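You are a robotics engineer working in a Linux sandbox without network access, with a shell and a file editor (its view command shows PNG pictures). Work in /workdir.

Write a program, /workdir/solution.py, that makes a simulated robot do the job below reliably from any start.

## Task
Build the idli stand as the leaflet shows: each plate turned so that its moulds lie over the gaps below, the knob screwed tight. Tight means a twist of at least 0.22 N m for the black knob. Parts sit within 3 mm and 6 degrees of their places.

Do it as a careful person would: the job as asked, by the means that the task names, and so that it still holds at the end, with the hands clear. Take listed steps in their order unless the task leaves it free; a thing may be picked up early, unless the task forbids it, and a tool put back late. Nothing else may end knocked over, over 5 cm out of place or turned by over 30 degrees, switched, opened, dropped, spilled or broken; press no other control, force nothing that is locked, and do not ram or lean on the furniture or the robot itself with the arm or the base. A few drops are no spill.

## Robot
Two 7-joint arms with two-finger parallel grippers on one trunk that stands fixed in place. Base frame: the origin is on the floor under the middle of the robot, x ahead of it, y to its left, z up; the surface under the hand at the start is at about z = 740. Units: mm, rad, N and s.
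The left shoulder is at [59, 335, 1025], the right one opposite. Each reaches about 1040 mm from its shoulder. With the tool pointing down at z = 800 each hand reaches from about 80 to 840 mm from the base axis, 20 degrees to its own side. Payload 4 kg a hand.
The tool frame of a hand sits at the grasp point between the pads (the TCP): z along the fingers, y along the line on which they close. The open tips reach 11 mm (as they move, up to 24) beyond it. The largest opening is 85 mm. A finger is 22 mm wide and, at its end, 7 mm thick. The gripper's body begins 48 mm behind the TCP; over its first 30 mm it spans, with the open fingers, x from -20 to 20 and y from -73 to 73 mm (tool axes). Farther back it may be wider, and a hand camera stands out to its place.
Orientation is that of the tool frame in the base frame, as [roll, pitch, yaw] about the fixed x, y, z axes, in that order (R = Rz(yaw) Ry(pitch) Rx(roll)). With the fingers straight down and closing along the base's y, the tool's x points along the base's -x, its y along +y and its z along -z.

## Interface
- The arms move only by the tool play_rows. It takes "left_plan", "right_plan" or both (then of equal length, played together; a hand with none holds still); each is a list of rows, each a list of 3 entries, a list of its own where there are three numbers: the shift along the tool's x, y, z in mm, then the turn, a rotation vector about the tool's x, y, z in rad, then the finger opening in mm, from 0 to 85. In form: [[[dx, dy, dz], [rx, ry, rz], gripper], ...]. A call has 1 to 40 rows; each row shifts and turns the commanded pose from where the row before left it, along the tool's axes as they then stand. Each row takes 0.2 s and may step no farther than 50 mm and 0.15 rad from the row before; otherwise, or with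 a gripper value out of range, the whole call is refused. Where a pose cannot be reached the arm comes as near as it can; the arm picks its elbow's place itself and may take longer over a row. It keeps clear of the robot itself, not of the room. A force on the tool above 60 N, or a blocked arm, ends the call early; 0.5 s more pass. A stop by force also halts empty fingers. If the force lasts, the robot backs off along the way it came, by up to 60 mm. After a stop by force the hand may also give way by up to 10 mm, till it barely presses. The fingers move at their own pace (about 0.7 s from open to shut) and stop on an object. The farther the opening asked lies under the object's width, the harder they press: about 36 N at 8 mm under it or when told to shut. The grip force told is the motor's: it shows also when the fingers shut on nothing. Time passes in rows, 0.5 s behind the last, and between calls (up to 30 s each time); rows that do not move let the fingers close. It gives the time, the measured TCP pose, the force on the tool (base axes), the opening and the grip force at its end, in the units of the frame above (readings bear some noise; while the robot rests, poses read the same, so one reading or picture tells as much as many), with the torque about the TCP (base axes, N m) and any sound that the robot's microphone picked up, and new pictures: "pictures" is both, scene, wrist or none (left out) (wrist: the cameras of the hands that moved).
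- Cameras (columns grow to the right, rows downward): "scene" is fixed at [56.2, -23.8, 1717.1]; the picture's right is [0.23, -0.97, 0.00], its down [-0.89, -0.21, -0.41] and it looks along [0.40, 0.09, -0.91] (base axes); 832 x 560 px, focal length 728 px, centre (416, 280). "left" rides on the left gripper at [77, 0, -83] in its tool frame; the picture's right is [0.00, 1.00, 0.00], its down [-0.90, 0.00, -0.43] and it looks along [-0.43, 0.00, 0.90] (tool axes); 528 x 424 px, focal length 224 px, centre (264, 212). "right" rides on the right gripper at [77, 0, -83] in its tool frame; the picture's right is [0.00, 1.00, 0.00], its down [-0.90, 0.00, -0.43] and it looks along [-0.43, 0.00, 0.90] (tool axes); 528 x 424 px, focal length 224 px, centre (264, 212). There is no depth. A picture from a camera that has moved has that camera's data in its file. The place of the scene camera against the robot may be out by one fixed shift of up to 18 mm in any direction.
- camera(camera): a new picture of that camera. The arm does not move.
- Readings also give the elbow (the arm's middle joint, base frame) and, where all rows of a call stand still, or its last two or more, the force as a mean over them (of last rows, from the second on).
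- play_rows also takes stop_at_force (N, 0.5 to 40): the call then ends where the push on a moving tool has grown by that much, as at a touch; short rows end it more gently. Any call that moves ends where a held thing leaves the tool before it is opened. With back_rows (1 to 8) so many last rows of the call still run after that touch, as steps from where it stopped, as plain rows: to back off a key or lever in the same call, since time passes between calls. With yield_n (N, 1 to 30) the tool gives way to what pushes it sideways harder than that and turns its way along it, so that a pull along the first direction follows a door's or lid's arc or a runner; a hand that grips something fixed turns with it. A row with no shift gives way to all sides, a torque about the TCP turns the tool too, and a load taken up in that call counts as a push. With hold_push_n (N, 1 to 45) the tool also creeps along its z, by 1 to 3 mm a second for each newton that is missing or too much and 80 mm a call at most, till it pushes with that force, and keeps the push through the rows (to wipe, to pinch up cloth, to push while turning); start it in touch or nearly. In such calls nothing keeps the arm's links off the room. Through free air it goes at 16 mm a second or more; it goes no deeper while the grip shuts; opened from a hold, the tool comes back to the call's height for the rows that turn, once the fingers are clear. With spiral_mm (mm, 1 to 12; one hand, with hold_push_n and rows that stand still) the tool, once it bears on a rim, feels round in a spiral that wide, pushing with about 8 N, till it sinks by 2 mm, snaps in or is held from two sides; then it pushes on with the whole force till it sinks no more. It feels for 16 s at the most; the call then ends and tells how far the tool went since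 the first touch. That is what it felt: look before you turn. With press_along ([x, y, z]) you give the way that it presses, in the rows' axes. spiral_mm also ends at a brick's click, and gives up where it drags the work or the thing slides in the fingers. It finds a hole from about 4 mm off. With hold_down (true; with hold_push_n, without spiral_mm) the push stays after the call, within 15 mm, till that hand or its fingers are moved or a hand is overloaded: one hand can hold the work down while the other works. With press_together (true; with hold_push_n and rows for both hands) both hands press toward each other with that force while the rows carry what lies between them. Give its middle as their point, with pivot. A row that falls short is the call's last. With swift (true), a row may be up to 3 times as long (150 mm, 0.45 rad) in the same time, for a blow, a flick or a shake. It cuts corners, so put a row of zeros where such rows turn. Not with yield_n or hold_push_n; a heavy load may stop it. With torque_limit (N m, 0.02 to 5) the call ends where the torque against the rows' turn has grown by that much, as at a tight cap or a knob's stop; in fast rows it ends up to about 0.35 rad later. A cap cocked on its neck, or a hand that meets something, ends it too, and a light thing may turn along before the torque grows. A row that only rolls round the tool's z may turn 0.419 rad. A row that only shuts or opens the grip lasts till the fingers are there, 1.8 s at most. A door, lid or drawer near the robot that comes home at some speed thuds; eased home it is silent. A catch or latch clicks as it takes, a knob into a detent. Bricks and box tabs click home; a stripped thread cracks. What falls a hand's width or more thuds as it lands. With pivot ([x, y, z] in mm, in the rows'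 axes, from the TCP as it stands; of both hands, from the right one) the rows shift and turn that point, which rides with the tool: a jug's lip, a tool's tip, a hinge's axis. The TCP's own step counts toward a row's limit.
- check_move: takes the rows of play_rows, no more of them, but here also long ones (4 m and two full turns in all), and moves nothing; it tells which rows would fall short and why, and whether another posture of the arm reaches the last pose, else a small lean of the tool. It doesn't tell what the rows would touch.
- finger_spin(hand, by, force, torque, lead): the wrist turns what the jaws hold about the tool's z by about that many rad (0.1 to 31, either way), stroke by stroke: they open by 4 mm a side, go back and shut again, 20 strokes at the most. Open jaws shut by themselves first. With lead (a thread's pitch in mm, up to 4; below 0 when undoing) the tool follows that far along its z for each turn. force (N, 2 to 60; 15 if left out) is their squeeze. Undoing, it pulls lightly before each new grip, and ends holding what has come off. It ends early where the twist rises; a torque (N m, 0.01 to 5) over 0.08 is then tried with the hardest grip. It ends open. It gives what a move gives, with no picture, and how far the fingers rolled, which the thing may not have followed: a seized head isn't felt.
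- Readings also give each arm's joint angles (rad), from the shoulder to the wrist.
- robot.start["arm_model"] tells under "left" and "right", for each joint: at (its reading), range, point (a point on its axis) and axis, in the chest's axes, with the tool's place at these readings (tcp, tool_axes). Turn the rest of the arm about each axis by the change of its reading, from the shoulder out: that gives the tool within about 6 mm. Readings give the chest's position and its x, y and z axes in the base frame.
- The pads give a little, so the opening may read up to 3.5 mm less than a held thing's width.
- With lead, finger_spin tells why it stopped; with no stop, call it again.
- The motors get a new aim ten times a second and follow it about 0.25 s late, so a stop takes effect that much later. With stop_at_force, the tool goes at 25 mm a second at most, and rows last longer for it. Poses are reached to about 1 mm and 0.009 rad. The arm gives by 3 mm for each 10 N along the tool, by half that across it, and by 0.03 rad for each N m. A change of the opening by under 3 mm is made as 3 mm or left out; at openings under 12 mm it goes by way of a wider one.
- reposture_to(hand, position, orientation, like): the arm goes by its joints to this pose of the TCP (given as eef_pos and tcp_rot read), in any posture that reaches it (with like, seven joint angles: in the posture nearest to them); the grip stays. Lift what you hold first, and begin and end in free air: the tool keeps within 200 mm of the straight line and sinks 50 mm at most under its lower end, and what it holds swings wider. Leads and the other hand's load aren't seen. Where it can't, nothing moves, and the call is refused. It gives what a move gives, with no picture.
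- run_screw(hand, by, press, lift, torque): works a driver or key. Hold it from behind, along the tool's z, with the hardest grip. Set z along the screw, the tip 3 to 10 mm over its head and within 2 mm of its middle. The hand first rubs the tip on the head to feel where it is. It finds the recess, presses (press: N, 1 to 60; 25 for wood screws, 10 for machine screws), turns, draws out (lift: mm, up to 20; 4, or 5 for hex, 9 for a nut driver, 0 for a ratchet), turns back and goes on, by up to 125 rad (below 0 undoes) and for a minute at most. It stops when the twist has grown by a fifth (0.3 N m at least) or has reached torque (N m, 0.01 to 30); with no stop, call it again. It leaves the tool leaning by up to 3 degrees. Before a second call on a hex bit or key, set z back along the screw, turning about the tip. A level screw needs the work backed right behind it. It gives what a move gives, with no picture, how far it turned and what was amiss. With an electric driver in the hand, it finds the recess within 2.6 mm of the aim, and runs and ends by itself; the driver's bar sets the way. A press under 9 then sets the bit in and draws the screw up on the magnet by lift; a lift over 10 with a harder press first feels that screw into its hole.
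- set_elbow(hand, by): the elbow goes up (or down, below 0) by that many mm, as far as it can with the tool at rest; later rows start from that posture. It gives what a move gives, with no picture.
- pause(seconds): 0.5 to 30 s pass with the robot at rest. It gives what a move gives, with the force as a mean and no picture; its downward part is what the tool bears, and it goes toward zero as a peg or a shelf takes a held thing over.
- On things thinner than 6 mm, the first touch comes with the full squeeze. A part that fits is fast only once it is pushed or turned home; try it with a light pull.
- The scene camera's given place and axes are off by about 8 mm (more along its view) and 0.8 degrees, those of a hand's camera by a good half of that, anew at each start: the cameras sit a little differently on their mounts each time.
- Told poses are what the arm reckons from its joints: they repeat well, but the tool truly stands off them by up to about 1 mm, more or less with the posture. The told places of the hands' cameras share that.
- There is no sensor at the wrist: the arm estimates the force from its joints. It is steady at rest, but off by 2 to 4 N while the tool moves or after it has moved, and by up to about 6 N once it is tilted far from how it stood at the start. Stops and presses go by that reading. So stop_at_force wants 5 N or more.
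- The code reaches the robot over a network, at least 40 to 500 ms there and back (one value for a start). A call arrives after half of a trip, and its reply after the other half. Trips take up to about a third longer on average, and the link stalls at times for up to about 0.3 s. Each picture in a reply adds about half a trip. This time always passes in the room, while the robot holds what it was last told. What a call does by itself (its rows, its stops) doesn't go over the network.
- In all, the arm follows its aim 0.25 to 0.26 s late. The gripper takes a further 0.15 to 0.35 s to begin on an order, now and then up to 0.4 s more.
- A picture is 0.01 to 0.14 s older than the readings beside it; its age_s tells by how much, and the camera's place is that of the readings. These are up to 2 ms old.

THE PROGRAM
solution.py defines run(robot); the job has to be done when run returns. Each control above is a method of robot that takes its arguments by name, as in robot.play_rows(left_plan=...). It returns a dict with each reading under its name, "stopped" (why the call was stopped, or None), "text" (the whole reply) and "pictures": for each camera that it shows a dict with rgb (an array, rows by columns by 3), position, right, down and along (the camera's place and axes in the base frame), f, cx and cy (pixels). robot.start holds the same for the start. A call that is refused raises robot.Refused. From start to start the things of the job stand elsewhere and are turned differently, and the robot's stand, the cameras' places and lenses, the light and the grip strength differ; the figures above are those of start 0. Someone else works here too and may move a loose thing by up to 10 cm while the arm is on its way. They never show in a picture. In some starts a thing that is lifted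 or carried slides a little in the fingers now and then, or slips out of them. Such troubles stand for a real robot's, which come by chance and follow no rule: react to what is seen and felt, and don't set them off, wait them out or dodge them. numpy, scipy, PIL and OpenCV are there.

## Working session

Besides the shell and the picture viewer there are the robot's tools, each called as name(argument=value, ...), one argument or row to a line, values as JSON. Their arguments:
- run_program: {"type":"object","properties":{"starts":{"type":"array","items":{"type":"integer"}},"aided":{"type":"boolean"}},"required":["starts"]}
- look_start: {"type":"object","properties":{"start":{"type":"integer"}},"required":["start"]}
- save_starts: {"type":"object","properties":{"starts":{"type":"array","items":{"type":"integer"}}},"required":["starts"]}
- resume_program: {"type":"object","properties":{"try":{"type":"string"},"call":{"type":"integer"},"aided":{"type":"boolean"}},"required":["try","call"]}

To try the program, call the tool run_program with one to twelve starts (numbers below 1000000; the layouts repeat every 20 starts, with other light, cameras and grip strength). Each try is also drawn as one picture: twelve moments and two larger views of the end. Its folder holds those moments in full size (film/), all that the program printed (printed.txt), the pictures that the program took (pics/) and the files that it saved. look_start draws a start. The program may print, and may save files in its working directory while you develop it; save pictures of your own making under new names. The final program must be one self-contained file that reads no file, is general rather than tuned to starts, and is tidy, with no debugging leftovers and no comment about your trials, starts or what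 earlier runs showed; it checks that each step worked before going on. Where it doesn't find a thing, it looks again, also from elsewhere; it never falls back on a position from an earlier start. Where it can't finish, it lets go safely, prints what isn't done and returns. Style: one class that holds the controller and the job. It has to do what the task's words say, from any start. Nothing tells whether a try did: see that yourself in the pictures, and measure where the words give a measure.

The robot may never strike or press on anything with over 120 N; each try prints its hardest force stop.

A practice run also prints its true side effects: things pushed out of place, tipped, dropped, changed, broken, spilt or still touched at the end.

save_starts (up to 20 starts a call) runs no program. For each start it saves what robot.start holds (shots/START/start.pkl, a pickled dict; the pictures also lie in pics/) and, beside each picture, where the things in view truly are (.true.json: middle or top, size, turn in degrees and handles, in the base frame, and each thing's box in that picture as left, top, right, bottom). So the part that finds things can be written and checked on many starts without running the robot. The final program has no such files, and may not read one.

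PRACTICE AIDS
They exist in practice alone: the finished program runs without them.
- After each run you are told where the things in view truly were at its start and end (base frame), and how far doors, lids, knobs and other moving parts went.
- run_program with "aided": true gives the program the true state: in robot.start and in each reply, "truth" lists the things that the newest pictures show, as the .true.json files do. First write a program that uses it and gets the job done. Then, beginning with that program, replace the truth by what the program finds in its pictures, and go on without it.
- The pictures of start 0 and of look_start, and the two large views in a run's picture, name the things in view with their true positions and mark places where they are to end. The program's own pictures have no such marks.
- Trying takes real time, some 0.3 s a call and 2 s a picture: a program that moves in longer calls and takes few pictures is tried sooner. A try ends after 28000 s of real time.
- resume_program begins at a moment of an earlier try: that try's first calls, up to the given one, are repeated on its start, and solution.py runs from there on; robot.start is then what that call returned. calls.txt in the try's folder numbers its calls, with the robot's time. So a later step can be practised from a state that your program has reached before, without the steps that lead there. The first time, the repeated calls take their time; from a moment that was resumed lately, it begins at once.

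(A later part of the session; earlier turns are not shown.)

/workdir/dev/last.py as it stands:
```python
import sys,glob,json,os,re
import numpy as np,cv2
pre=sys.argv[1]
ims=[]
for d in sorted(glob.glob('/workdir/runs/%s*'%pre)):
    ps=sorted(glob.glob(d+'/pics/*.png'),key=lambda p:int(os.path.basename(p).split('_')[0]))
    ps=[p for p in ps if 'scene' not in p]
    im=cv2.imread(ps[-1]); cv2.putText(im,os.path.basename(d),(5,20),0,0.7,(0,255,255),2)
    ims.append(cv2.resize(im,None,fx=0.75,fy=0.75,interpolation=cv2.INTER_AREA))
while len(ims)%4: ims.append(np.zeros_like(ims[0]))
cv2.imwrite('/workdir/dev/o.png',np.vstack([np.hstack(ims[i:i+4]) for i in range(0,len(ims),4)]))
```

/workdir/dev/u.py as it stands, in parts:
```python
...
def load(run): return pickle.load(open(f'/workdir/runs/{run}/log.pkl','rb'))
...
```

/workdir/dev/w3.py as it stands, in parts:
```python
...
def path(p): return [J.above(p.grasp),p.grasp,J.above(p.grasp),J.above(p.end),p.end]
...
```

run_program(
  starts=[212,213,214,215,216,217,218,219,31415,271828,500003,999991],
  aided=false,
)

```text
start 212: the program ran to its end; ended at 1214 s after 914 calls; force stops 0; side effects: none; picture: runs/036_start212/film.png
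truly, at the start (base frame, mm): idli stand foot middle [393.0, -117.0, 823.0], turned 24.0 degrees; spacer sleeve middle [275.0, 11.0, 751.0], turned -120.0 degrees; idli plate middle [334.0, 171.0, 752.0], turned -101.0 degrees; spacer sleeve middle [397.0, 21.0, 751.0], turned -179.0 degrees; idli plate middle [329.0, -375.0, 752.0], turned 90.0 degrees; spacer sleeve middle [260.0, -190.0, 751.0], turned 178.0 degrees; idli plate middle [526.0, 88.0, 752.0], turned 92.0 degrees; spacer sleeve middle [355.0, -253.0, 751.0], turned -105.0 degrees; idli plate middle [517.0, -315.0, 752.0], turned -96.0 degrees; red washer middle [326.0, 2.0, 742.0], turned -122.0 degrees; black knob middle [260.0, -107.0, 755.0], turned 136.0 degrees; chilli chutney middle [480.0, -531.0, 757.0], turned -65.0 degrees; samosa middle [400.0, -530.0, 757.0], turned 21.0 degrees; mint chutney middle [480.0, -609.0, 757.0], turned -90.0 degrees; steel tray middle [395.0, -570.0, 745.0], turned 90.0 degrees; samosa middle [315.0, -531.0, 757.0], turned 7.0 degrees
truly, at the end (base frame, mm): idli stand foot middle [397.0, -111.0, 823.0], turned -127.0 degrees; idli plate middle [396.0, -111.0, 876.0], turned 68.0 degrees; idli plate middle [397.0, -112.0, 808.0], turned -21.0 degrees; idli plate middle [396.0, -111.0, 842.0], turned -66.0 degrees; idli plate middle [397.0, -112.0, 774.0], turned 115.0 degrees; red washer middle [397.0, -111.0, 891.0], turned 71.0 degrees; black knob middle [397.0, -111.0, 909.0], turned -82.0 degrees; samosa middle [400.0, -530.0, 757.0], turned 21.0 degrees; samosa middle [315.0, -531.0, 757.0], turned 7.0 degrees; chilli chutney middle [480.0, -531.0, 757.0], turned -65.0 degrees; steel tray middle [395.0, -570.0, 745.0], turned 90.0 degrees; samosa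 middle [391.0, -610.0, 757.0], turned -166.0 degrees; samosa middle [305.0, -610.0, 757.0], turned -180.0 degrees; spice tin lid middle [465.0, 390.0, 756.0], turned 90.0 degrees; mint chutney middle [480.0, -609.0, 757.0], turned -90.0 degrees; spice tin middle [465.0, 620.0, 766.0], turned 90.0 degrees
The idli stand is built and its knob is tight, at about 0.44 N m.

start 213: the program ran to its end; ended at 904 s after 580 calls; force stops 0; side effects: none; picture: runs/036_start213/film.png
truly, at the start (base frame, mm): idli stand foot middle [441.0, 24.0, 823.0], turned -90.0 degrees; spacer sleeve middle [283.0, -13.0, 751.0], turned 165.0 degrees; idli plate middle [322.0, 234.0, 752.0], turned 99.0 degrees; spacer sleeve middle [289.0, 101.0, 751.0], turned 113.0 degrees; idli plate middle [340.0, -188.0, 752.0], turned 159.0 degrees; spacer sleeve middle [242.0, -7.0, 751.0], turned -109.0 degrees; idli plate middle [540.0, 188.0, 752.0], turned 90.0 degrees; spacer sleeve middle [474.0, -66.0, 751.0], turned 156.0 degrees; idli plate middle [543.0, -193.0, 752.0], turned 178.0 degrees; red washer middle [589.0, -38.0, 742.0], turned -140.0 degrees; black knob middle [342.0, -42.0, 755.0], turned 87.0 degrees; leaflet middle [778.0, -87.0, 873.0], turned -96.0 degrees; chilli chutney middle [480.0, -431.0, 757.0], turned -65.0 degrees; spice tin lid middle [465.0, 490.0, 756.0], turned 90.0 degrees; samosa middle [400.0, -430.0, 757.0], turned 21.0 degrees; fennel cup middle [290.0, 490.0, 761.0], turned 170.0 degrees
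truly, at the end (base frame, mm): idli stand foot middle [443.0, 26.0, 823.0], turned -95.0 degrees; idli plate middle [442.0, 26.0, 876.0], turned 52.0 degrees; idli plate middle [442.0, 26.0, 842.0], turned -174.0 degrees; idli plate middle [443.0, 26.0, 774.0], turned 95.0 degrees; idli plate middle [442.0, 26.0, 808.0], turned -129.0 degrees; red washer middle [442.0, 27.0, 891.0], turned -146.0 degrees; black knob middle [443.0, 26.0, 909.0], turned 56.0 degrees; samosa middle [391.0, -510.0, 757.0], turned -166.0 degrees; fennel cup middle [290.0, 490.0, 761.0], turned 170.0 degrees; samosa middle [305.0, -510.0, 757.0], turned -180.0 degrees; samosa middle [400.0, -430.0, 757.0], turned 21.0 degrees; samosa middle [315.0, -431.0, 757.0], turned 7.0 degrees; steel tray middle [395.0, -470.0, 745.0], turned 90.0 degrees; mint chutney middle [480.0, -509.0, 757.0], turned -90.0 degrees; turmeric cup middle [298.0, 582.0, 761.0], turned 130.0 degrees; chilli chutney middle [480.0, -431.0, 757.0], turned -65.0 degrees
The idli stand is built and its knob is tight, at about 0.46 N m.

start 214: the program ran to its end; ended at 1046 s after 751 calls; force stops 0; side effects: none; picture: runs/036_start214/film.png
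truly, at the start (base frame, mm): idli stand foot middle [503.0, 100.0, 823.0], turned 79.0 degrees; spacer sleeve middle [635.0, 175.0, 751.0], turned 149.0 degrees; idli plate middle [346.0, 324.0, 752.0], turned -179.0 degrees; spacer sleeve middle [298.0, 152.0, 751.0], turned 57.0 degrees; idli plate middle [393.0, -143.0, 752.0], turned 157.0 degrees; spacer sleeve middle [366.0, 184.0, 751.0], turned -113.0 degrees; idli plate middle [537.0, 287.0, 752.0], turned -179.0 degrees; spacer sleeve middle [497.0, -3.0, 751.0], turned -139.0 degrees; idli plate middle [586.0, -178.0, 752.0], turned 126.0 degrees; red washer middle [307.0, -2.0, 742.0], turned -123.0 degrees; black knob middle [660.0, 59.0, 755.0], turned -47.0 degrees; spice tin lid middle [515.0, 540.0, 756.0], turned 90.0 degrees; fennel cup middle [340.0, 540.0, 761.0], turned 170.0 degrees; samosa middle [450.0, -380.0, 757.0], turned 21.0 degrees; chilli chutney middle [530.0, -381.0, 757.0], turned -65.0 degrees; leaflet middle [823.0, 1.0, 873.0], turned -94.0 degrees
truly, at the end (base frame, mm): idli plate middle [506.0, 100.0, 876.0], turned 20.0 degrees; idli plate middle [505.0, 100.0, 808.0], turned 111.0 degrees; idli plate middle [505.0, 100.0, 774.0], turned 66.0 degrees; idli plate middle [506.0, 100.0, 842.0], turned 65.0 degrees; red washer middle [506.0, 100.0, 891.0], turned 175.0 degrees; black knob middle [506.0, 99.0, 909.0], turned -151.0 degrees; samosa middle [355.0, -460.0, 757.0], turned -180.0 degrees; fennel cup middle [340.0, 540.0, 761.0], turned 170.0 degrees; samosa middle [441.0, -460.0, 757.0], turned -166.0 degrees; samosa middle [365.0, -381.0, 757.0], turned 7.0 degrees; samosa middle [450.0, -380.0, 757.0], turned 21.0 degrees; steel tray middle [445.0,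 -420.0, 745.0], turned 90.0 degrees; turmeric cup middle [348.0, 632.0, 761.0], turned 130.0 degrees; mint chutney middle [530.0, -459.0, 757.0], turned -90.0 degrees; spice tin lid middle [515.0, 540.0, 756.0], turned 90.0 degrees; chilli chutney middle [530.0, -381.0, 757.0], turned -65.0 degrees
The idli stand is built and its knob is tight, at about 0.37 N m.

start 215: the program ran to its end; ended at 918 s after 604 calls; force stops 0; side effects: none; picture: runs/036_start215/film.png
truly, at the start (base frame, mm): idli stand foot middle [548.0, -26.0, 823.0], turned 87.0 degrees; spacer sleeve middle [389.0, -91.0, 751.0], turned -134.0 degrees; idli plate middle [392.0, 225.0, 752.0], turned -88.0 degrees; spacer sleeve middle [340.0, 106.0, 751.0], turned 30.0 degrees; idli plate middle [406.0, -266.0, 752.0], turned 157.0 degrees; spacer sleeve middle [443.0, -40.0, 751.0], turned -141.0 degrees; idli plate middle [593.0, 188.0, 752.0], turned 102.0 degrees; spacer sleeve middle [349.0, -70.0, 751.0], turned 77.0 degrees; idli plate middle [591.0, -252.0, 752.0], turned 130.0 degrees; red washer middle [351.0, -11.0, 742.0], turned 142.0 degrees; black knob middle [662.0, -81.0, 755.0], turned 158.0 degrees; chilli chutney middle [530.0, -481.0, 757.0], turned -65.0 degrees; samosa middle [450.0, -480.0, 757.0], turned 21.0 degrees; samosa middle [366.0, -480.0, 757.0], turned 7.0 degrees; steel tray middle [445.0, -520.0, 745.0], turned 90.0 degrees; samosa middle [441.0, -560.0, 757.0], turned -166.0 degrees
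truly, at the end (base frame, mm): idli plate middle [548.0, -29.0, 876.0], turned -101.0 degrees; idli plate middle [548.0, -29.0, 808.0], turned 168.0 degrees; idli plate middle [547.0, -29.0, 842.0], turned 124.0 degrees; idli plate middle [548.0, -29.0, 774.0], turned 123.0 degrees; red washer middle [548.0, -29.0, 891.0], turned 132.0 degrees; black knob middle [548.0, -29.0, 909.0], turned 96.0 degrees; samosa middle [366.0, -480.0, 757.0], turned 7.0 degrees; turmeric cup middle [348.0, 532.0, 761.0], turned 130.0 degrees; samosa middle [356.0, -560.0, 757.0], turned -180.0 degrees; samosa middle [450.0, -480.0, 757.0], turned 21.0 degrees; samosa middle [441.0, -560.0, 757.0], turned -166.0 degrees; steel tray middle [445.0, -520.0, 745.0], turned 90.0 degrees; mustard cup middle [340.0, 624.0, 761.0], turned 90.0 degrees; chilli chutney middle [530.0, -481.0, 757.0], turned -65.0 degrees; spice tin lid middle [515.0, 440.0, 756.0], turned 90.0 degrees; mint chutney middle [530.0, -559.0, 757.0], turned -90.0 degrees
The idli stand is built and its knob is tight, at about 0.48 N m.

start 216: the program ran to its end; ended at 983 s after 751 calls; force stops 0; side effects: none; picture: runs/036_start216/film.png
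truly, at the start (base frame, mm): idli stand foot middle [507.0, 68.0, 823.0], turned 93.0 degrees; spacer sleeve middle [288.0, 215.0, 751.0], turned 93.0 degrees; idli plate middle [404.0, 248.0, 752.0], turned 91.0 degrees; spacer sleeve middle [619.0, 75.0, 751.0], turned -101.0 degrees; idli plate middle [404.0, -137.0, 752.0], turned 141.0 degrees; spacer sleeve middle [297.0, 62.0, 751.0], turned -93.0 degrees; idli plate middle [640.0, 261.0, 752.0], turned -179.0 degrees; spacer sleeve middle [392.0, 44.0, 751.0], turned 132.0 degrees; idli plate middle [598.0, -184.0, 752.0], turned 136.0 degrees; red washer middle [342.0, 90.0, 742.0], turned 127.0 degrees; black knob middle [289.0, 171.0, 755.0], turned -177.0 degrees; spice tin lid middle [515.0, 540.0, 756.0], turned 90.0 degrees; fennel cup middle [340.0, 540.0, 761.0], turned 170.0 degrees; samosa middle [450.0, -380.0, 757.0], turned 21.0 degrees; chilli chutney middle [530.0, -381.0, 757.0], turned -65.0 degrees; samosa middle [365.0, -381.0, 757.0], turned 7.0 degrees
truly, at the end (base frame, mm): idli stand foot middle [507.0, 67.0, 823.0], turned 5.0 degrees; spacer sleeve middle [507.0, 67.0, 866.0], turned -12.0 degrees; idli plate middle [507.0, 67.0, 774.0], turned 1.0 degrees; idli plate middle [507.0, 68.0, 808.0], turned 46.0 degrees; idli plate middle [507.0, 68.0, 842.0], turned 90.0 degrees; idli plate middle [507.0, 68.0, 876.0], turned 45.0 degrees; red washer middle [507.0, 68.0, 891.0], turned 33.0 degrees; black knob middle [507.0, 67.0, 909.0], turned 19.0 degrees; samosa middle [355.0, -460.0, 757.0], turned -180.0 degrees; fennel cup middle [340.0, 540.0, 761.0], turned 170.0 degrees; samosa middle [441.0, -460.0, 757.0], turned -166.0 degrees; samosa middle [365.0, -381.0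, 757.0], turned 7.0 degrees; samosa middle [450.0, -380.0, 757.0], turned 21.0 degrees; steel tray middle [445.0, -420.0, 745.0], turned 90.0 degrees; mint chutney middle [530.0, -459.0, 757.0], turned -90.0 degrees; spice tin lid middle [515.0, 540.0, 756.0], turned 90.0 degrees
The idli stand is built and its knob is tight, at about 0.41 N m.

start 217: the program ran to its end; ended at 1001 s after 605 calls; force stops 0; side effects: none; picture: runs/036_start217/film.png
truly, at the start (base frame, mm): idli stand foot middle [613.0, -67.0, 823.0], turned 2.0 degrees; spacer sleeve middle [514.0, -138.0, 751.0], turned -123.0 degrees; idli plate middle [372.0, 122.0, 752.0], turned 80.0 degrees; spacer sleeve middle [425.0, -144.0, 751.0], turned -66.0 degrees; idli plate middle [346.0, -347.0, 752.0], turned -98.0 degrees; spacer sleeve middle [562.0, -251.0, 751.0], turned -118.0 degrees; idli plate middle [583.0, 146.0, 752.0], turned 90.0 degrees; spacer sleeve middle [516.0, -190.0, 751.0], turned -151.0 degrees; idli plate middle [567.0, -372.0, 752.0], turned 176.0 degrees; red washer middle [352.0, -111.0, 742.0], turned 72.0 degrees; black knob middle [634.0, -191.0, 755.0], turned -61.0 degrees; chilli chutney middle [530.0, -531.0, 757.0], turned -65.0 degrees; samosa middle [450.0, -530.0, 757.0], turned 21.0 degrees; samosa middle [366.0, -530.0, 757.0], turned 7.0 degrees; steel tray middle [445.0, -570.0, 745.0], turned 90.0 degrees; mint chutney middle [530.0, -609.0, 757.0], turned -90.0 degrees
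truly, at the end (base frame, mm): idli stand foot middle [616.0, -66.0, 823.0], turned -4.0 degrees; idli plate middle [616.0, -67.0, 774.0], turned 49.0 degrees; spacer sleeve middle [615.0, -66.0, 831.0], turned -76.0 degrees; idli plate middle [617.0, -66.0, 876.0], turned 5.0 degrees; spacer sleeve middle [616.0, -66.0, 866.0], turned -129.0 degrees; idli plate middle [617.0, -67.0, 808.0], turned 4.0 degrees; idli plate middle [617.0, -66.0, 842.0], turned 139.0 degrees; red washer middle [617.0, -66.0, 891.0], turned 61.0 degrees; black knob middle [616.0, -66.0, 909.0], turned -107.0 degrees; turmeric cup middle [348.0, 482.0, 761.0], turned 130.0 degrees; samosa middle [366.0, -530.0, 757.0], turned 7.0 degrees; fennel cup middle [340.0, 390.0, 761.0], turned 170.0 degrees; mustard cup middle [340.0, 574.0, 761.0], turned 90.0 degrees; samosa middle [450.0, -530.0, 757.0], turned 21.0 degrees; samosa middle [356.0, -610.0, 757.0], turned -180.0 degrees; steel tray middle [445.0, -570.0, 745.0], turned 90.0 degrees
The idli stand is built and its knob is tight, at about 0.46 N m.

start 218: the program ran to its end; ended at 924 s after 584 calls; force stops 0; side effects: none; picture: runs/036_start218/film.png
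truly, at the start (base frame, mm): idli stand foot middle [621.0, -70.0, 823.0], turned -94.0 degrees; spacer sleeve middle [598.0, 60.0, 751.0], turned 33.0 degrees; idli plate middle [428.0, 263.0, 752.0], turned 108.0 degrees; spacer sleeve middle [524.0, 86.0, 751.0], turned 21.0 degrees; idli plate middle [427.0, -211.0, 752.0], turned -178.0 degrees; spacer sleeve middle [344.0, -51.0, 751.0], turned 121.0 degrees; idli plate middle [656.0, 274.0, 752.0], turned 99.0 degrees; spacer sleeve middle [712.0, 49.0, 751.0], turned -15.0 degrees; idli plate middle [610.0, -238.0, 752.0], turned -1.0 degrees; red washer middle [609.0, 111.0, 742.0], turned 20.0 degrees; black knob middle [406.0, -37.0, 755.0], turned -124.0 degrees; samosa middle [500.0, -380.0, 757.0], turned 21.0 degrees; chilli chutney middle [580.0, -381.0, 757.0], turned -65.0 degrees; samosa middle [416.0, -380.0, 757.0], turned 7.0 degrees; steel tray middle [495.0, -420.0, 745.0], turned 90.0 degrees; samosa middle [491.0, -460.0, 757.0], turned -166.0 degrees
truly, at the end (base frame, mm): idli stand foot middle [617.0, -70.0, 823.0], turned -99.0 degrees; idli plate middle [618.0, -70.0, 842.0], turned 28.0 degrees; idli plate middle [617.0, -70.0, 808.0], turned -107.0 degrees; idli plate middle [618.0, -70.0, 876.0], turned 74.0 degrees; idli plate middle [618.0, -70.0, 774.0], turned 27.0 degrees; red washer middle [617.0, -70.0, 891.0], turned -4.0 degrees; black knob middle [617.0, -70.0, 909.0], turned -127.0 degrees; fennel cup middle [390.0, 540.0, 761.0], turned 170.0 degrees; samosa middle [406.0, -460.0, 757.0], turned -180.0 degrees; samosa middle [416.0, -380.0, 757.0], turned 7.0 degrees; samosa middle [491.0, -460.0, 757.0], turned -166.0 degrees; turmeric cup middle [398.0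, 632.0, 761.0], turned 130.0 degrees; samosa middle [500.0, -380.0, 757.0], turned 21.0 degrees; steel tray middle [495.0, -420.0, 745.0], turned 90.0 degrees; mint chutney middle [580.0, -459.0, 757.0], turned -90.0 degrees; spice tin lid middle [565.0, 540.0, 756.0], turned 90.0 degrees
The idli stand is built and its knob is tight, at about 0.45 N m.

start 219: the program ran to its end; ended at 986 s after 595 calls; force stops 0; side effects: none; picture: runs/036_start219/film.png
truly, at the start (base frame, mm): idli stand foot middle [455.0, 0.0, 823.0], turned 90.0 degrees; spacer sleeve middle [585.0, -4.0, 751.0], turned -62.0 degrees; idli plate middle [329.0, 270.0, 752.0], turned -172.0 degrees; spacer sleeve middle [353.0, -50.0, 751.0], turned 172.0 degrees; idli plate middle [334.0, -198.0, 752.0], turned 158.0 degrees; spacer sleeve middle [322.0, 103.0, 751.0], turned 13.0 degrees; idli plate middle [522.0, 212.0, 752.0], turned 91.0 degrees; spacer sleeve middle [574.0, 98.0, 751.0], turned -27.0 degrees; idli plate middle [550.0, -200.0, 752.0], turned 176.0 degrees; red washer middle [265.0, -48.0, 742.0], turned -109.0 degrees; black knob middle [354.0, 31.0, 755.0], turned 87.0 degrees; chilli chutney middle [480.0, -431.0, 757.0], turned -65.0 degrees; leaflet middle [789.0, -52.0, 873.0], turned -99.0 degrees; samosa middle [400.0, -430.0, 757.0], turned 21.0 degrees; steel tray middle [395.0, -470.0, 745.0], turned 90.0 degrees; samosa middle [315.0, -431.0, 757.0], turned 7.0 degrees
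truly, at the end (base frame, mm): idli stand foot middle [456.0, 2.0, 823.0], turned 87.0 degrees; idli plate middle [457.0, 1.0, 808.0], turned 99.0 degrees; idli plate middle [457.0, 1.0, 842.0], turned 144.0 degrees; idli plate middle [457.0, 2.0, 774.0], turned 53.0 degrees; spacer sleeve middle [457.0, 1.0, 865.0], turned -14.0 degrees; idli plate middle [457.0, 1.0, 876.0], turned -170.0 degrees; red washer middle [456.0, 1.0, 891.0], turned -119.0 degrees; black knob middle [456.0, 2.0, 909.0], turned 6.0 degrees; samosa middle [391.0, -510.0, 757.0], turned -166.0 degrees; fennel cup middle [290.0, 490.0, 761.0], turned 170.0 degrees; samosa middle [400.0, -430.0, 757.0], turned 21.0 degrees; samosa middle [305.0, -510.0, 757.0], turned -180.0 degrees; samosa middle [315.0, -431.0, 757.0], turned 7.0 degrees; steel tray middle [395.0, -470.0, 745.0], turned 90.0 degrees; mint chutney middle [480.0, -509.0, 757.0], turned -90.0 degrees; turmeric cup middle [298.0, 582.0, 761.0], turned 130.0 degrees
The idli stand is built and its knob is tight, at about 0.50 N m.

start 31415: the program ran to its end; ended at 896 s after 596 calls; force stops 0; side effects: none; picture: runs/036_start31415/film.png
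truly, at the start (base frame, mm): idli stand foot middle [548.0, -26.0, 823.0], turned 87.0 degrees; spacer sleeve middle [389.0, -91.0, 751.0], turned -134.0 degrees; idli plate middle [392.0, 225.0, 752.0], turned -88.0 degrees; spacer sleeve middle [340.0, 106.0, 751.0], turned 30.0 degrees; idli plate middle [406.0, -266.0, 752.0], turned 157.0 degrees; spacer sleeve middle [443.0, -40.0, 751.0], turned -141.0 degrees; idli plate middle [593.0, 188.0, 752.0], turned 102.0 degrees; spacer sleeve middle [349.0, -70.0, 751.0], turned 77.0 degrees; idli plate middle [591.0, -252.0, 752.0], turned 130.0 degrees; red washer middle [351.0, -11.0, 742.0], turned 142.0 degrees; black knob middle [662.0, -81.0, 755.0], turned 158.0 degrees; spice tin lid middle [515.0, 440.0, 756.0], turned 90.0 degrees; fennel cup middle [340.0, 440.0, 761.0], turned 170.0 degrees; chilli chutney middle [530.0, -481.0, 757.0], turned -65.0 degrees; samosa middle [450.0, -480.0, 757.0], turned 21.0 degrees; samosa middle [366.0, -480.0, 757.0], turned 7.0 degrees
truly, at the end (base frame, mm): idli stand foot middle [548.0, -26.0, 823.0], turned 77.0 degrees; idli plate middle [548.0, -26.0, 808.0], turned -178.0 degrees; idli plate middle [548.0, -25.0, 876.0], turned -177.0 degrees; idli plate middle [549.0, -26.0, 774.0], turned 46.0 degrees; idli plate middle [548.0, -25.0, 842.0], turned 137.0 degrees; black knob middle [548.0, -26.0, 909.0], turned 99.0 degrees; fennel cup middle [340.0, 440.0, 761.0], turned 170.0 degrees; turmeric cup middle [348.0, 532.0, 761.0], turned 130.0 degrees; samosa middle [366.0, -480.0, 757.0], turned 7.0 degrees; samosa middle [356.0, -560.0, 757.0], turned -180.0 degrees; samosa middle [450.0, -480.0, 757.0], turned 21.0 degrees; samosa middle [441.0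, -560.0, 757.0], turned -166.0 degrees; steel tray middle [445.0, -520.0, 745.0], turned 90.0 degrees; mustard cup middle [340.0, 624.0, 761.0], turned 90.0 degrees; chilli chutney middle [530.0, -481.0, 757.0], turned -65.0 degrees; spice tin lid middle [515.0, 440.0, 756.0], turned 90.0 degrees
The idli stand is built and its knob is tight, at about 0.47 N m.

start 271828: the program ran to its end; ended at 903 s after 620 calls; force stops 0; side effects: none; picture: runs/036_start271828/film.png
truly, at the start (base frame, mm): idli stand foot middle [583.0, 14.0, 823.0], turned 87.0 degrees; spacer sleeve middle [397.0, -60.0, 751.0], turned 85.0 degrees; idli plate middle [438.0, 208.0, 752.0], turned 106.0 degrees; spacer sleeve middle [399.0, -20.0, 751.0], turned 60.0 degrees; idli plate middle [407.0, -256.0, 752.0], turned 6.0 degrees; spacer sleeve middle [439.0, -104.0, 751.0], turned -112.0 degrees; idli plate middle [646.0, 223.0, 752.0], turned 83.0 degrees; spacer sleeve middle [684.0, 21.0, 751.0], turned 3.0 degrees; idli plate middle [634.0, -259.0, 752.0], turned -22.0 degrees; red washer middle [612.0, -84.0, 742.0], turned -179.0 degrees; black knob middle [466.0, -45.0, 755.0], turned 156.0 degrees; samosa middle [500.0, -430.0, 757.0], turned 21.0 degrees; chilli chutney middle [580.0, -431.0, 757.0], turned -65.0 degrees; samosa middle [416.0, -430.0, 757.0], turned 7.0 degrees; steel tray middle [495.0, -470.0, 745.0], turned 90.0 degrees; samosa middle [491.0, -510.0, 757.0], turned -166.0 degrees
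truly, at the end (base frame, mm): idli stand foot middle [584.0, 15.0, 823.0], turned 65.0 degrees; idli plate middle [585.0, 15.0, 808.0], turned 56.0 degrees; idli plate middle [585.0, 15.0, 876.0], turned -33.0 degrees; idli plate middle [585.0, 15.0, 842.0], turned 101.0 degrees; idli plate middle [585.0, 15.0, 774.0], turned 10.0 degrees; red washer middle [585.0, 15.0, 891.0], turned 156.0 degrees; black knob middle [584.0, 15.0, 909.0], turned 125.0 degrees; samosa middle [406.0, -510.0, 757.0], turned -180.0 degrees; samosa middle [416.0, -430.0, 757.0], turned 7.0 degrees; samosa middle [491.0, -510.0, 757.0], turned -166.0 degrees; samosa middle [500.0, -430.0, 757.0], turned 21.0 degrees; steel tray middle [495.0, -470.0, 745.0], turned 90.0 degrees; spice tin lid middle [565.0, 490.0, 756.0], turned 90.0 degrees; mint chutney middle [580.0, -509.0, 757.0], turned -90.0 degrees; chilli chutney middle [580.0, -431.0, 757.0], turned -65.0 degrees
The idli stand is built and its knob is tight, at about 0.45 N m.

start 500003: the program ran to its end; ended at 1044 s after 601 calls; force stops 0; side effects: none; picture: runs/036_start500003/film.png
truly, at the start (base frame, mm): idli stand foot middle [475.0, 96.0, 823.0], turned 90.0 degrees; spacer sleeve middle [365.0, 41.0, 751.0], turned 158.0 degrees; idli plate middle [383.0, 326.0, 752.0], turned 108.0 degrees; spacer sleeve middle [282.0, 106.0, 751.0], turned -98.0 degrees; idli plate middle [355.0, -138.0, 752.0], turned -3.0 degrees; spacer sleeve middle [594.0, 94.0, 751.0], turned 60.0 degrees; idli plate middle [599.0, 277.0, 752.0], turned 96.0 degrees; spacer sleeve middle [291.0, 49.0, 751.0], turned -140.0 degrees; idli plate middle [581.0, -145.0, 752.0], turned 120.0 degrees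; red washer middle [359.0, 94.0, 742.0], turned -2.0 degrees; black knob middle [349.0, -11.0, 755.0], turned 14.0 degrees; samosa middle [450.0, -330.0, 757.0], turned 21.0 degrees; chilli chutney middle [530.0, -331.0, 757.0], turned -65.0 degrees; samosa middle [365.0, -331.0, 757.0], turned 7.0 degrees; steel tray middle [445.0, -370.0, 745.0], turned 90.0 degrees; samosa middle [441.0, -410.0, 757.0], turned -166.0 degrees
truly, at the end (base frame, mm): idli stand foot middle [472.0, 96.0, 823.0], turned 89.0 degrees; idli plate middle [472.0, 96.0, 876.0], turned 78.0 degrees; idli plate middle [472.0, 96.0, 808.0], turned 77.0 degrees; idli plate middle [472.0, 96.0, 842.0], turned 123.0 degrees; idli plate middle [472.0, 96.0, 774.0], turned 121.0 degrees; black knob middle [472.0, 96.0, 909.0], turned -70.0 degrees; samosa middle [355.0, -410.0, 757.0], turned -180.0 degrees; fennel cup middle [340.0, 590.0, 761.0], turned 170.0 degrees; samosa middle [441.0, -410.0, 757.0], turned -166.0 degrees; samosa middle [365.0, -331.0, 757.0], turned 7.0 degrees; steel tray middle [445.0, -370.0, 745.0], turned 90.0 degrees; samosa middle [450.0, -330.0, 757.0], turned 21.0 degrees; mint chutney middle [530.0, -409.0, 757.0], turned -90.0 degrees; turmeric cup middle [348.0, 682.0, 761.0], turned 130.0 degrees; spice tin lid middle [515.0, 590.0, 756.0], turned 90.0 degrees; chilli chutney middle [530.0, -331.0, 757.0], turned -65.0 degrees
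The idli stand is built and its knob is tight, at about 0.45 N m.

start 999991: the program ran to its end; ended at 1148 s after 870 calls; force stops 0; side effects: none; picture: runs/036_start999991/film.png
truly, at the start (base frame, mm): idli stand foot middle [660.0, -6.0, 823.0], turned 176.0 degrees; spacer sleeve middle [318.0, -60.0, 751.0], turned -175.0 degrees; idli plate middle [412.0, 274.0, 752.0], turned -166.0 degrees; spacer sleeve middle [409.0, -87.0, 751.0], turned -162.0 degrees; idli plate middle [448.0, -240.0, 752.0], turned 150.0 degrees; spacer sleeve middle [400.0, -38.0, 751.0], turned -158.0 degrees; idli plate middle [645.0, 185.0, 752.0], turned 116.0 degrees; spacer sleeve middle [466.0, 128.0, 751.0], turned 84.0 degrees; idli plate middle [657.0, -226.0, 752.0], turned 130.0 degrees; red washer middle [493.0, 75.0, 742.0], turned 38.0 degrees; black knob middle [508.0, -11.0, 755.0], turned -110.0 degrees; samosa middle [416.0, -430.0, 757.0], turned 7.0 degrees; spice tin lid middle [565.0, 490.0, 756.0], turned 90.0 degrees; samosa middle [500.0, -430.0, 757.0], turned 21.0 degrees; fennel cup middle [390.0, 490.0, 761.0], turned 170.0 degrees; chilli chutney middle [580.0, -431.0, 757.0], turned -65.0 degrees
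truly, at the end (base frame, mm): idli stand foot middle [654.0, -5.0, 823.0], turned -152.0 degrees; idli plate middle [654.0, -4.0, 842.0], turned -163.0 degrees; idli plate middle [654.0, -5.0, 808.0], turned -118.0 degrees; idli plate middle [655.0, -5.0, 876.0], turned 151.0 degrees; idli plate middle [654.0, -5.0, 774.0], turned -162.0 degrees; red washer middle [654.0, -5.0, 891.0], turned 2.0 degrees; black knob middle [654.0, -5.0, 909.0], turned -161.0 degrees; samosa middle [406.0, -510.0, 757.0], turned -180.0 degrees; samosa middle [416.0, -430.0, 757.0], turned 7.0 degrees; samosa middle [491.0, -510.0, 757.0], turned -166.0 degrees; samosa middle [500.0, -430.0, 757.0], turned 21.0 degrees; steel tray middle [495.0, -470.0, 745.0], turned 90.0 degrees; spice tin lid middle [565.0, 490.0, 756.0], turned 90.0 degrees; mint chutney middle [580.0, -509.0, 757.0], turned -90.0 degrees; chilli chutney middle [580.0, -431.0, 757.0], turned -65.0 degrees
The idli stand is built and its knob is tight, at about 0.41 N m.
```

```bash
cd /workdir/dev; python last.py 036; rm -f sv?.png; python sv.py 036
```

```text
036_start212 150 [('009_left', 8), ('096_left', 4), ('294_left', 4), ('607_left', 4)]
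036_start213 112 [('009_left', 8), ('096_left', 4)]
036_start214 119 [('009_left', 8), ('097_left', 4)]
036_start215 116 [('009_left', 8), ('096_left', 4)]
036_start216 120 [('009_left', 8), ('096_left', 4)]
036_start217 121 [('009_left', 8), ('096_left', 4), ('177_right', 4)]
036_start218 112 [('009_left', 8), ('097_left', 4)]
036_start219 119 [('009_left', 8), ('097_left', 4), ('178_right', 4)]
036_start271828 121 [('009_left', 8), ('096_left', 4), ('386_right', 4)]
036_start31415 119 [('009_left', 8), ('097_left', 4), ('175_right', 4)]
036_start500003 115 [('009_left', 8), ('099_left', 4)]
036_start999991 138 [('009_left', 8), ('096_left', 4), ('158_left', 4)]
7
```

View /workdir/dev/o.png

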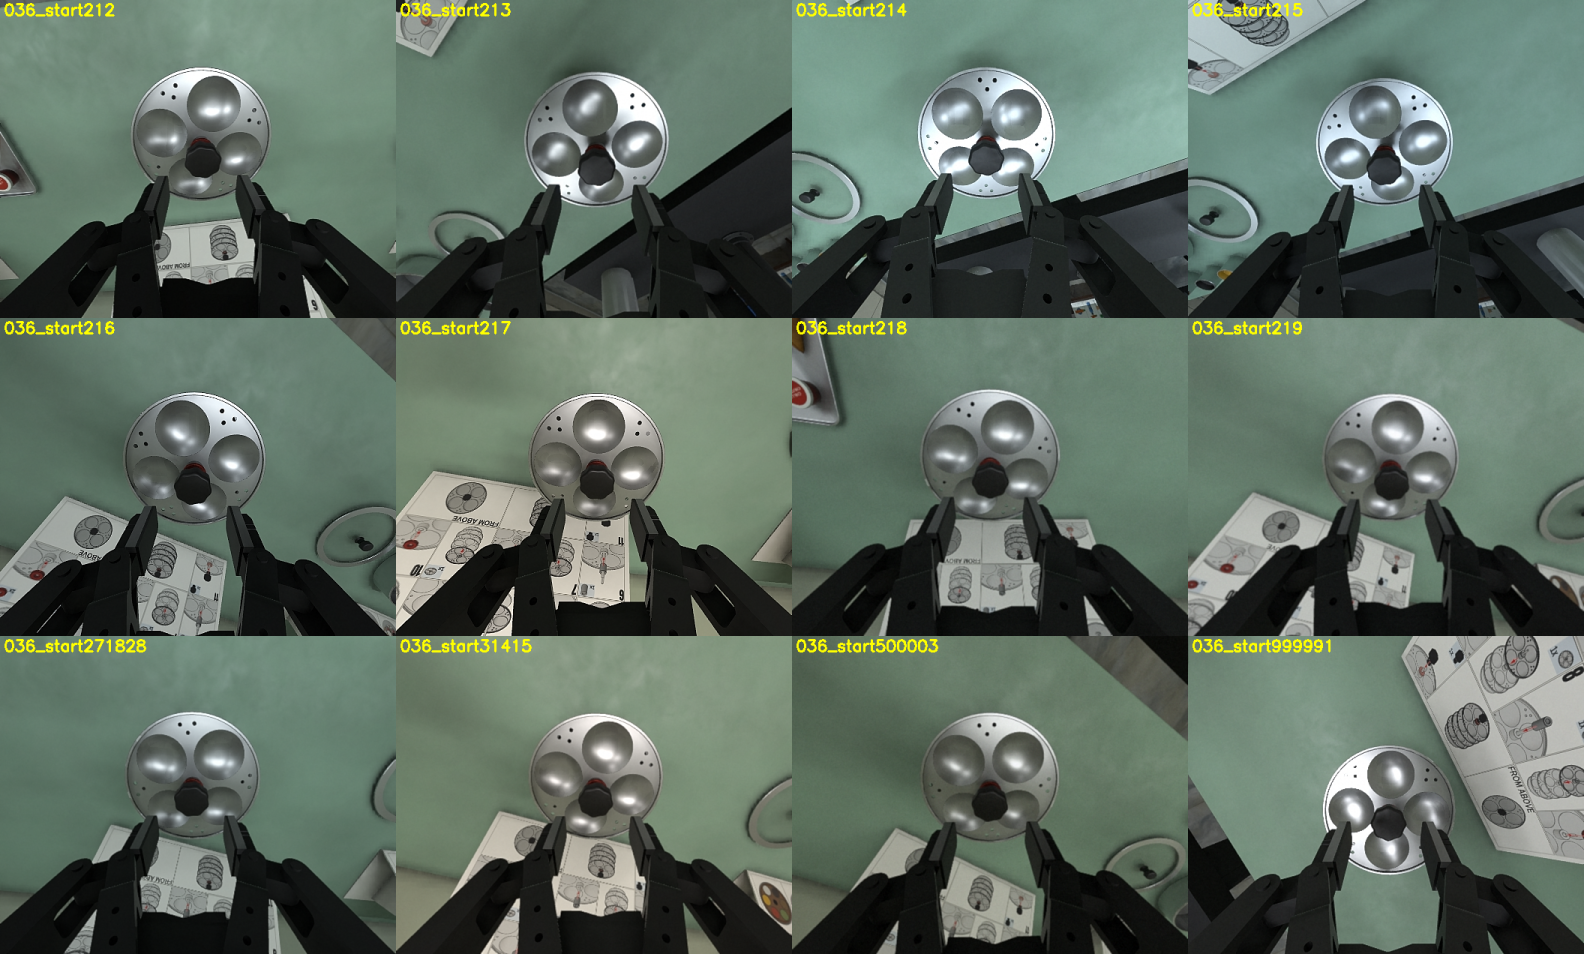

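View /workdir/dev/sv0.png

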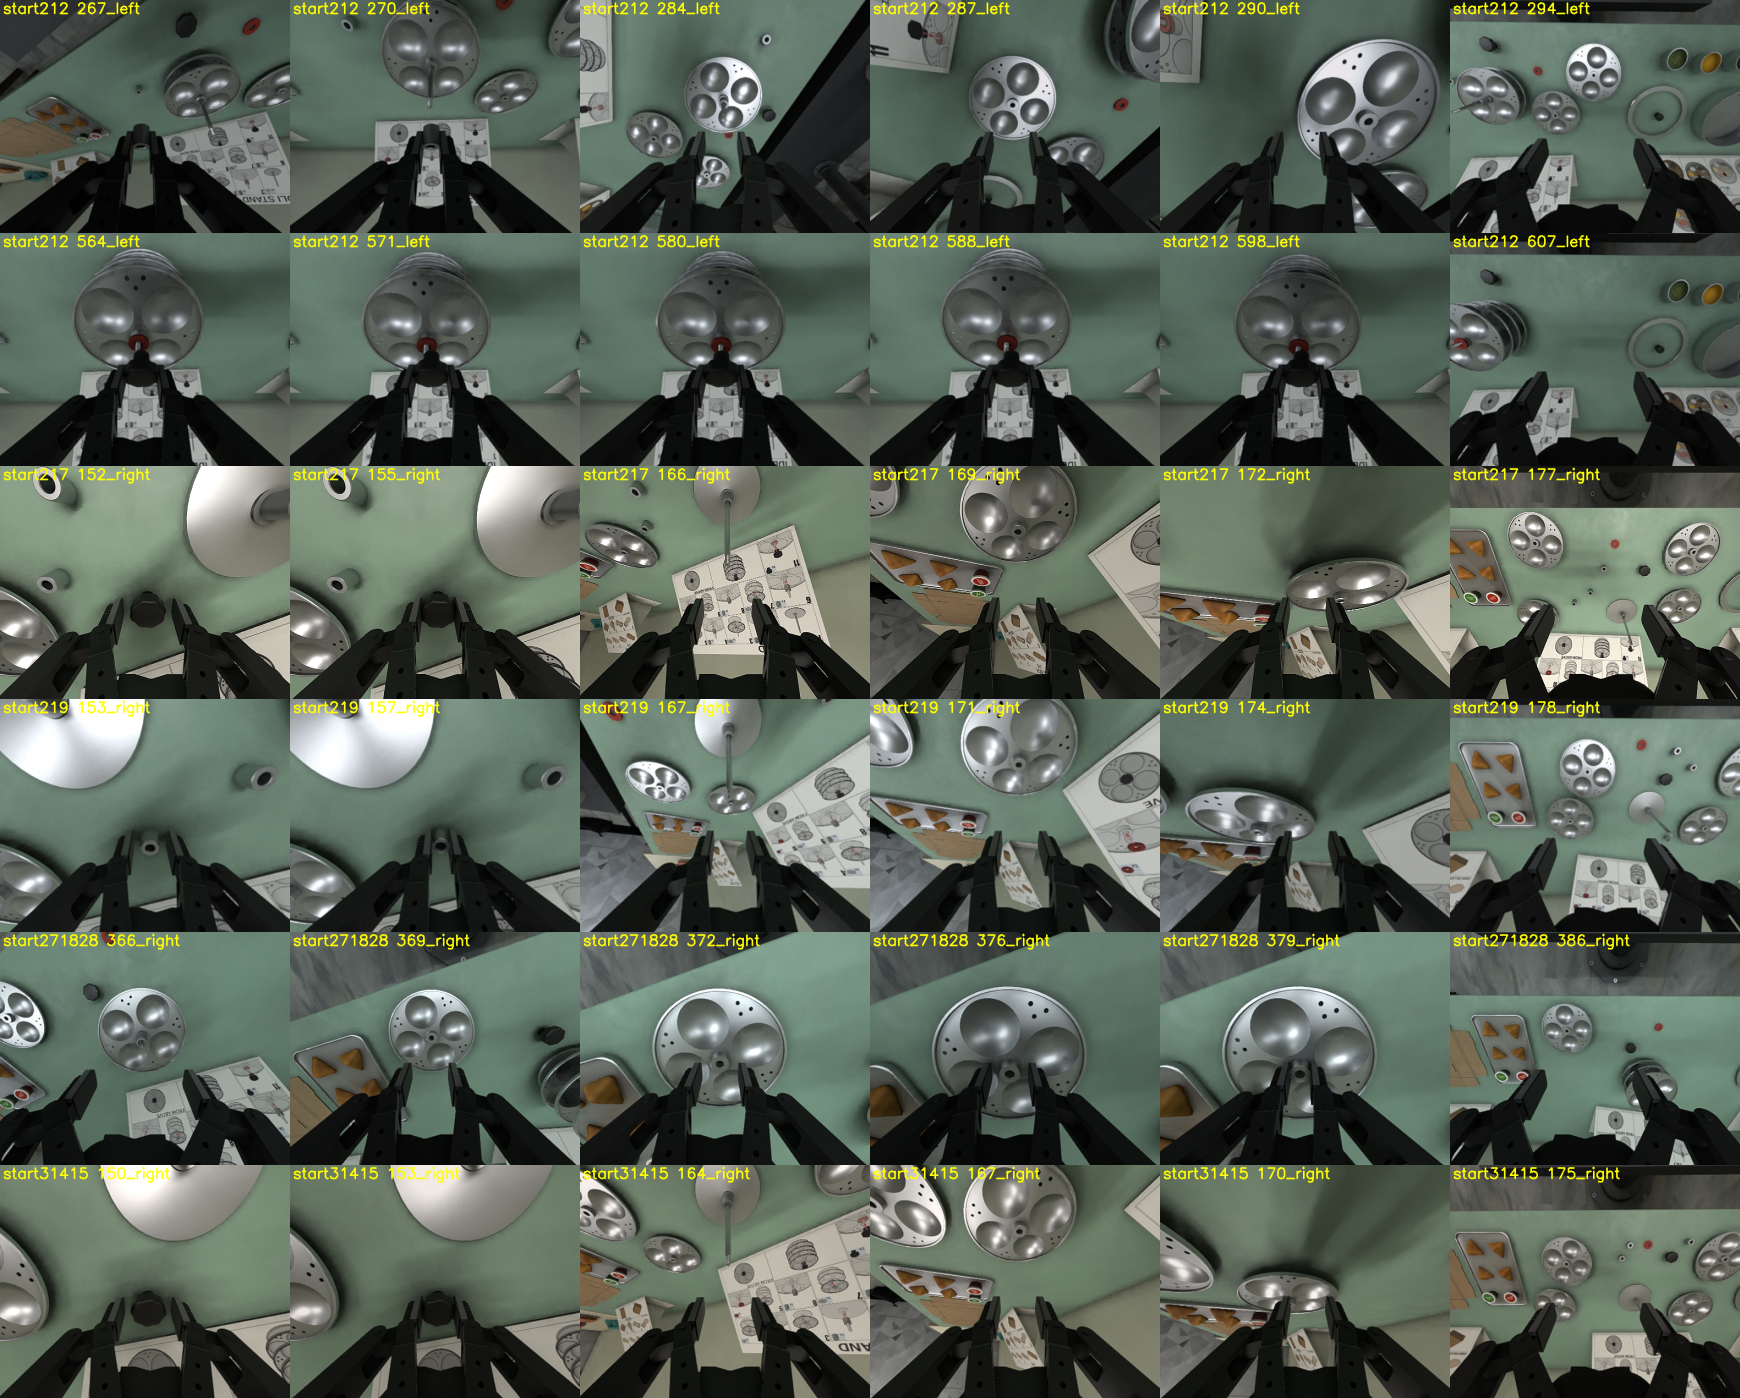

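View /workdir/dev/sv1.png

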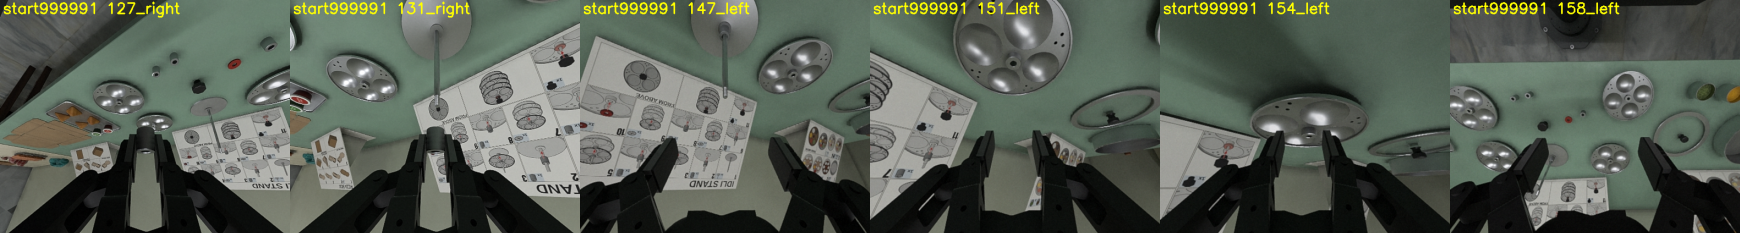

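```bash
cd /workdir/runs/036_start212; python - <<'E'
import glob,json,os,cv2,numpy as np
ps=sorted(glob.glob('pics/*.png'),key=lambda p:int(os.path.basename(p).split('_')[0]))
ps=[p for p in ps if 400<int(os.path.basename(p).split('_')[0])<690]
ims=[]
for p in ps:
    j=json.load(open(p[:-4]+'.json'))
    R=np.array([j['right'],j['down'],j['along']]).T
    C=np.array([[0,1,0],[-0.902,0,-0.431],[-0.431,0,0.902]]).T
    T=R@C.T
    tcp=np.array(j['position'])-T@[77,0,-83]
    print(os.path.basename(p),tcp.round(1),T[:,2].round(2))
    im=cv2.imread(p)[130:310,174:354]; im=cv2.resize(im,None,fx=1.2,fy=1.2,interpolation=cv2.INTER_CUBIC)
    im=(255*(im/255.)**0.6).astype(np.uint8)
    cv2.putText(im,os.path.basename(p)[:-4],(3,16),0,0.5,(0,255,255),1); ims.append(im)
while len(ims)%8: ims.append(np.zeros_like(ims[0]))
cv2.imwrite('/workdir/dev/o.png',np.vstack([np.hstack(ims[i:i+8]) for i in range(0,len(ims),8)]))
E
grep -n "PARTS = " -A16 /workdir/dev/final.py; grep -n "def drop_of" -A22 /workdir/dev/final.py
```

```text
406_right.png [ 394.5 -111.4  972.2] [ 0.  0. -1.]
409_right.png [325.    3.4 875.7] [ 0.16 -0.3  -0.94]
412_right.png [324.9   4.6 782.2] [ 0.16 -0.3  -0.94]
418_right.png [326.1   4.  764.8] [ 0.16 -0.3  -0.94]
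421_right.png [325.1   5.  766.6] [ 0.17 -0.3  -0.94]
425_right.png [324.6   4.4 970.7] [ 0.17 -0.3  -0.94]
428_right.png [ 393.7 -108.9  961.1] [ 0.13 -0.32 -0.94]
440_left.png [ 259.3 -105.4  888.5] [ 0.34  0.03 -0.94]
443_left.png [ 260.  -106.6  806.7] [ 0.34  0.01 -0.94]
448_left.png [ 260.4 -107.   778.4] [ 0.33  0.1  -0.94]
451_left.png [ 260.7 -107.4  778.4] [ 0.33  0.1  -0.94]
454_left.png [ 260.2 -107.9  971.7] [ 0.33  0.1  -0.94]
457_left.png [ 391.6 -108.2  973.5] [ 0.34  0.   -0.94]
465_left.png [ 392.6 -109.1  949.4] [ 0.34  0.   -0.94]
472_left.png [ 391.3 -108.5  949.3] [ 0.34  0.01 -0.94]
482_left.png [ 392.8 -110.8  949.2] [ 0.34  0.   -0.94]
489_left.png [ 392.5 -107.7  949. ] [ 0.34  0.   -0.94]
496_left.png [ 391.  -109.5  949.3] [ 0.34  0.   -0.94]
503_left.png [ 394.2 -110.4  949.3] [ 0.34 -0.   -0.94]
510_left.png [ 392.  -107.2  949.3] [ 0.34  0.01 -0.94]
518_left.png [ 390.9 -111.1  949.4] [ 0.35  0.01 -0.94]
525_left.png [ 394.3 -108.9  949.5] [ 0.34 -0.   -0.94]
532_left.png [ 390.5 -107.7  949.3] [ 0.34 -0.   -0.94]
540_left.png [ 393.8 -111.1  949.2] [ 0.35  0.01 -0.94]
549_left.png [ 393.3 -107.3  949.1] [ 0.35  0.01 -0.94]
557_left.png [ 389.5 -110.7  949.2] [ 0.34 -0.   -0.94]
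564_left.png [ 395.7 -109.4  949.5] [ 0.34  0.   -0.94]
571_left.png [ 391.  -107.   949.2] [ 0.34  0.   -0.94]
580_left.png [ 391.4 -112.7  949.1] [ 0.35  0.   -0.94]
588_left.png [ 395.2 -108.1  949.1] [ 0.34  0.01 -0.94]
598_left.png [ 389.  -109.6  949.2] [ 0.34  0.01 -0.94]
607_left.png [ 369.4  170.9 1049.8] [ 0. -0. -1.]
610_left.png [ 559.3  170.5 1050.3] [ 0.  0. -1.]
615_right.png [ 370.1 -169.3 1050.9] [-0.  0. -1.]
618_right.png [ 560.4 -169.3 1051. ] [-0.  0. -1.]
622_right.png [254.1 -97.  888.1] [ 0.43 -0.37 -0.82]
625_right.png [252.6 -96.5 807. ] [ 0.46 -0.33 -0.82]
629_right.png [254.2 -95.3 777.7] [ 0.39 -0.42 -0.82]
632_right.png [254.2 -95.4 777.8] [ 0.39 -0.42 -0.82]
635_right.png [253.8 -95.9 973. ] [ 0.39 -0.42 -0.82]
638_right.png [ 388.5 -107.9  973.8] [ 0.47 -0.33 -0.82]
647_right.png [ 385.6 -105.5  948.5] [ 0.47 -0.32 -0.82]
654_right.png [ 385.7 -105.1  948.8] [ 0.47 -0.33 -0.82]
664_right.png [ 394.8 -111.5  981.1] [ 0.    0.01 -1.  ]
667_right.png [ 394.3 -112.2  936.1] [ 0.    0.01 -1.  ]
676_right.png [ 394.8 -110.8  935. ] [ 0.    0.01 -1.  ]
685_right.png [ 395.3 -109.5  934.4] [-0.    0.01 -1.  ]
189:PARTS = {
190-    "foot": SimpleNamespace(radius=60, height=12, top=5, period=0, falls=(), match=0.67,
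191-                            outline=arc(60, 5, TINT, -1, 120)),
192-    "plate": SimpleNamespace(radius=80, height=24.6, top=17, period=np.pi / 2, width=22, tips=14, under=12.4,
193-                             falls=((0.08, 4), (0.18, 9), (0.3, 15), (0.43, 22), (0.57, 32), (0.72, 42), (0.88, 53)),
194-                             match=0.75, outline=plate_outline()),
195-    "sleeve": SimpleNamespace(radius=9, height=22, top=22, period=0, width=18, tips=4, under=0,
196-                              falls=((np.pi / 2, 9),), match=0.7,
197-                              outline=np.vstack([arc(4.7, 22, LIGHT, 1, 48), drum(9, 0, 22, LIGHT, 0, 32),
198-                                                 drum(9, 0, 22, TINT, -1, 32)])),
199-    "washer": SimpleNamespace(radius=13, height=5, top=4, period=0, width=26, tips=-1.5, under=0, falls=(), match=0.7,
200-                              outline=np.vstack([arc(5.2, 5, TINT, 1, 24), drum(13, 0, 5, TINT, -1, 48)])),
201-    "knob": SimpleNamespace(radius=17, height=31, top=28, period=np.pi / 4, width=34, tips=12, under=0,
202-                            falls=((1.17, 8), (1.6, 16), (np.pi, 31)), match=0.8,
203-                            outline=drum(16.2, 17, 30, LIGHT, 1, 64, lobe=0.8)),
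204-}
205-# What shows besides where a part has toppled: the knob's stem below the head, and the gleam along a sleeve.
363:def drop_of(view, kind, place):
364-    """How far under a place the view shows the part, or None if it does not show it."""
365-    drops = np.arange(-8, 12, 0.5)
366-    match = outline_match(view, kind, place, np.outer(drops, [0, 0, -1]))
367-    return drops[match.argmax()] if match.max() > 0.22 else None
368-
369-
370-def on_level(view, point, level):
371-    """Where the view's ray through a point crosses a height."""
372-    return view.position + (point - view.position) * (level - view.position[2]) / (point[2] - view.position[2])
373-
374-
375-def locate_fallen(view, kind, point, table):
376-    """The places in which a tilted part may lie, about where the view shows a point."""
377-    part, slack, tried = PARTS[kind], LOOSE if kind == "plate" else LYING, []
378-    shifts = grid(0.3 * part.radius + 4, 0.02 * part.radius + 0.7)
379-    for tilt, height in part.falls:
380-        for way in np.linspace(0, 2 * np.pi, int(6 + 24 * np.sin(tilt)), endpoint=False):
381-            place = np.r_[0, 0, table + height, 0, tilt * heading(way)[:2]]
382-            middle = placed([0, 0, 0.6 * part.height], place)
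383-            place[:3] += on_level(view, point, middle[2]) - middle
384-            match = outline_match(view, kind, place, shifts)
385-            tried.append((-match.max(), place + np.r_[shifts[match.argmax()], 0, 0, 0]))
```

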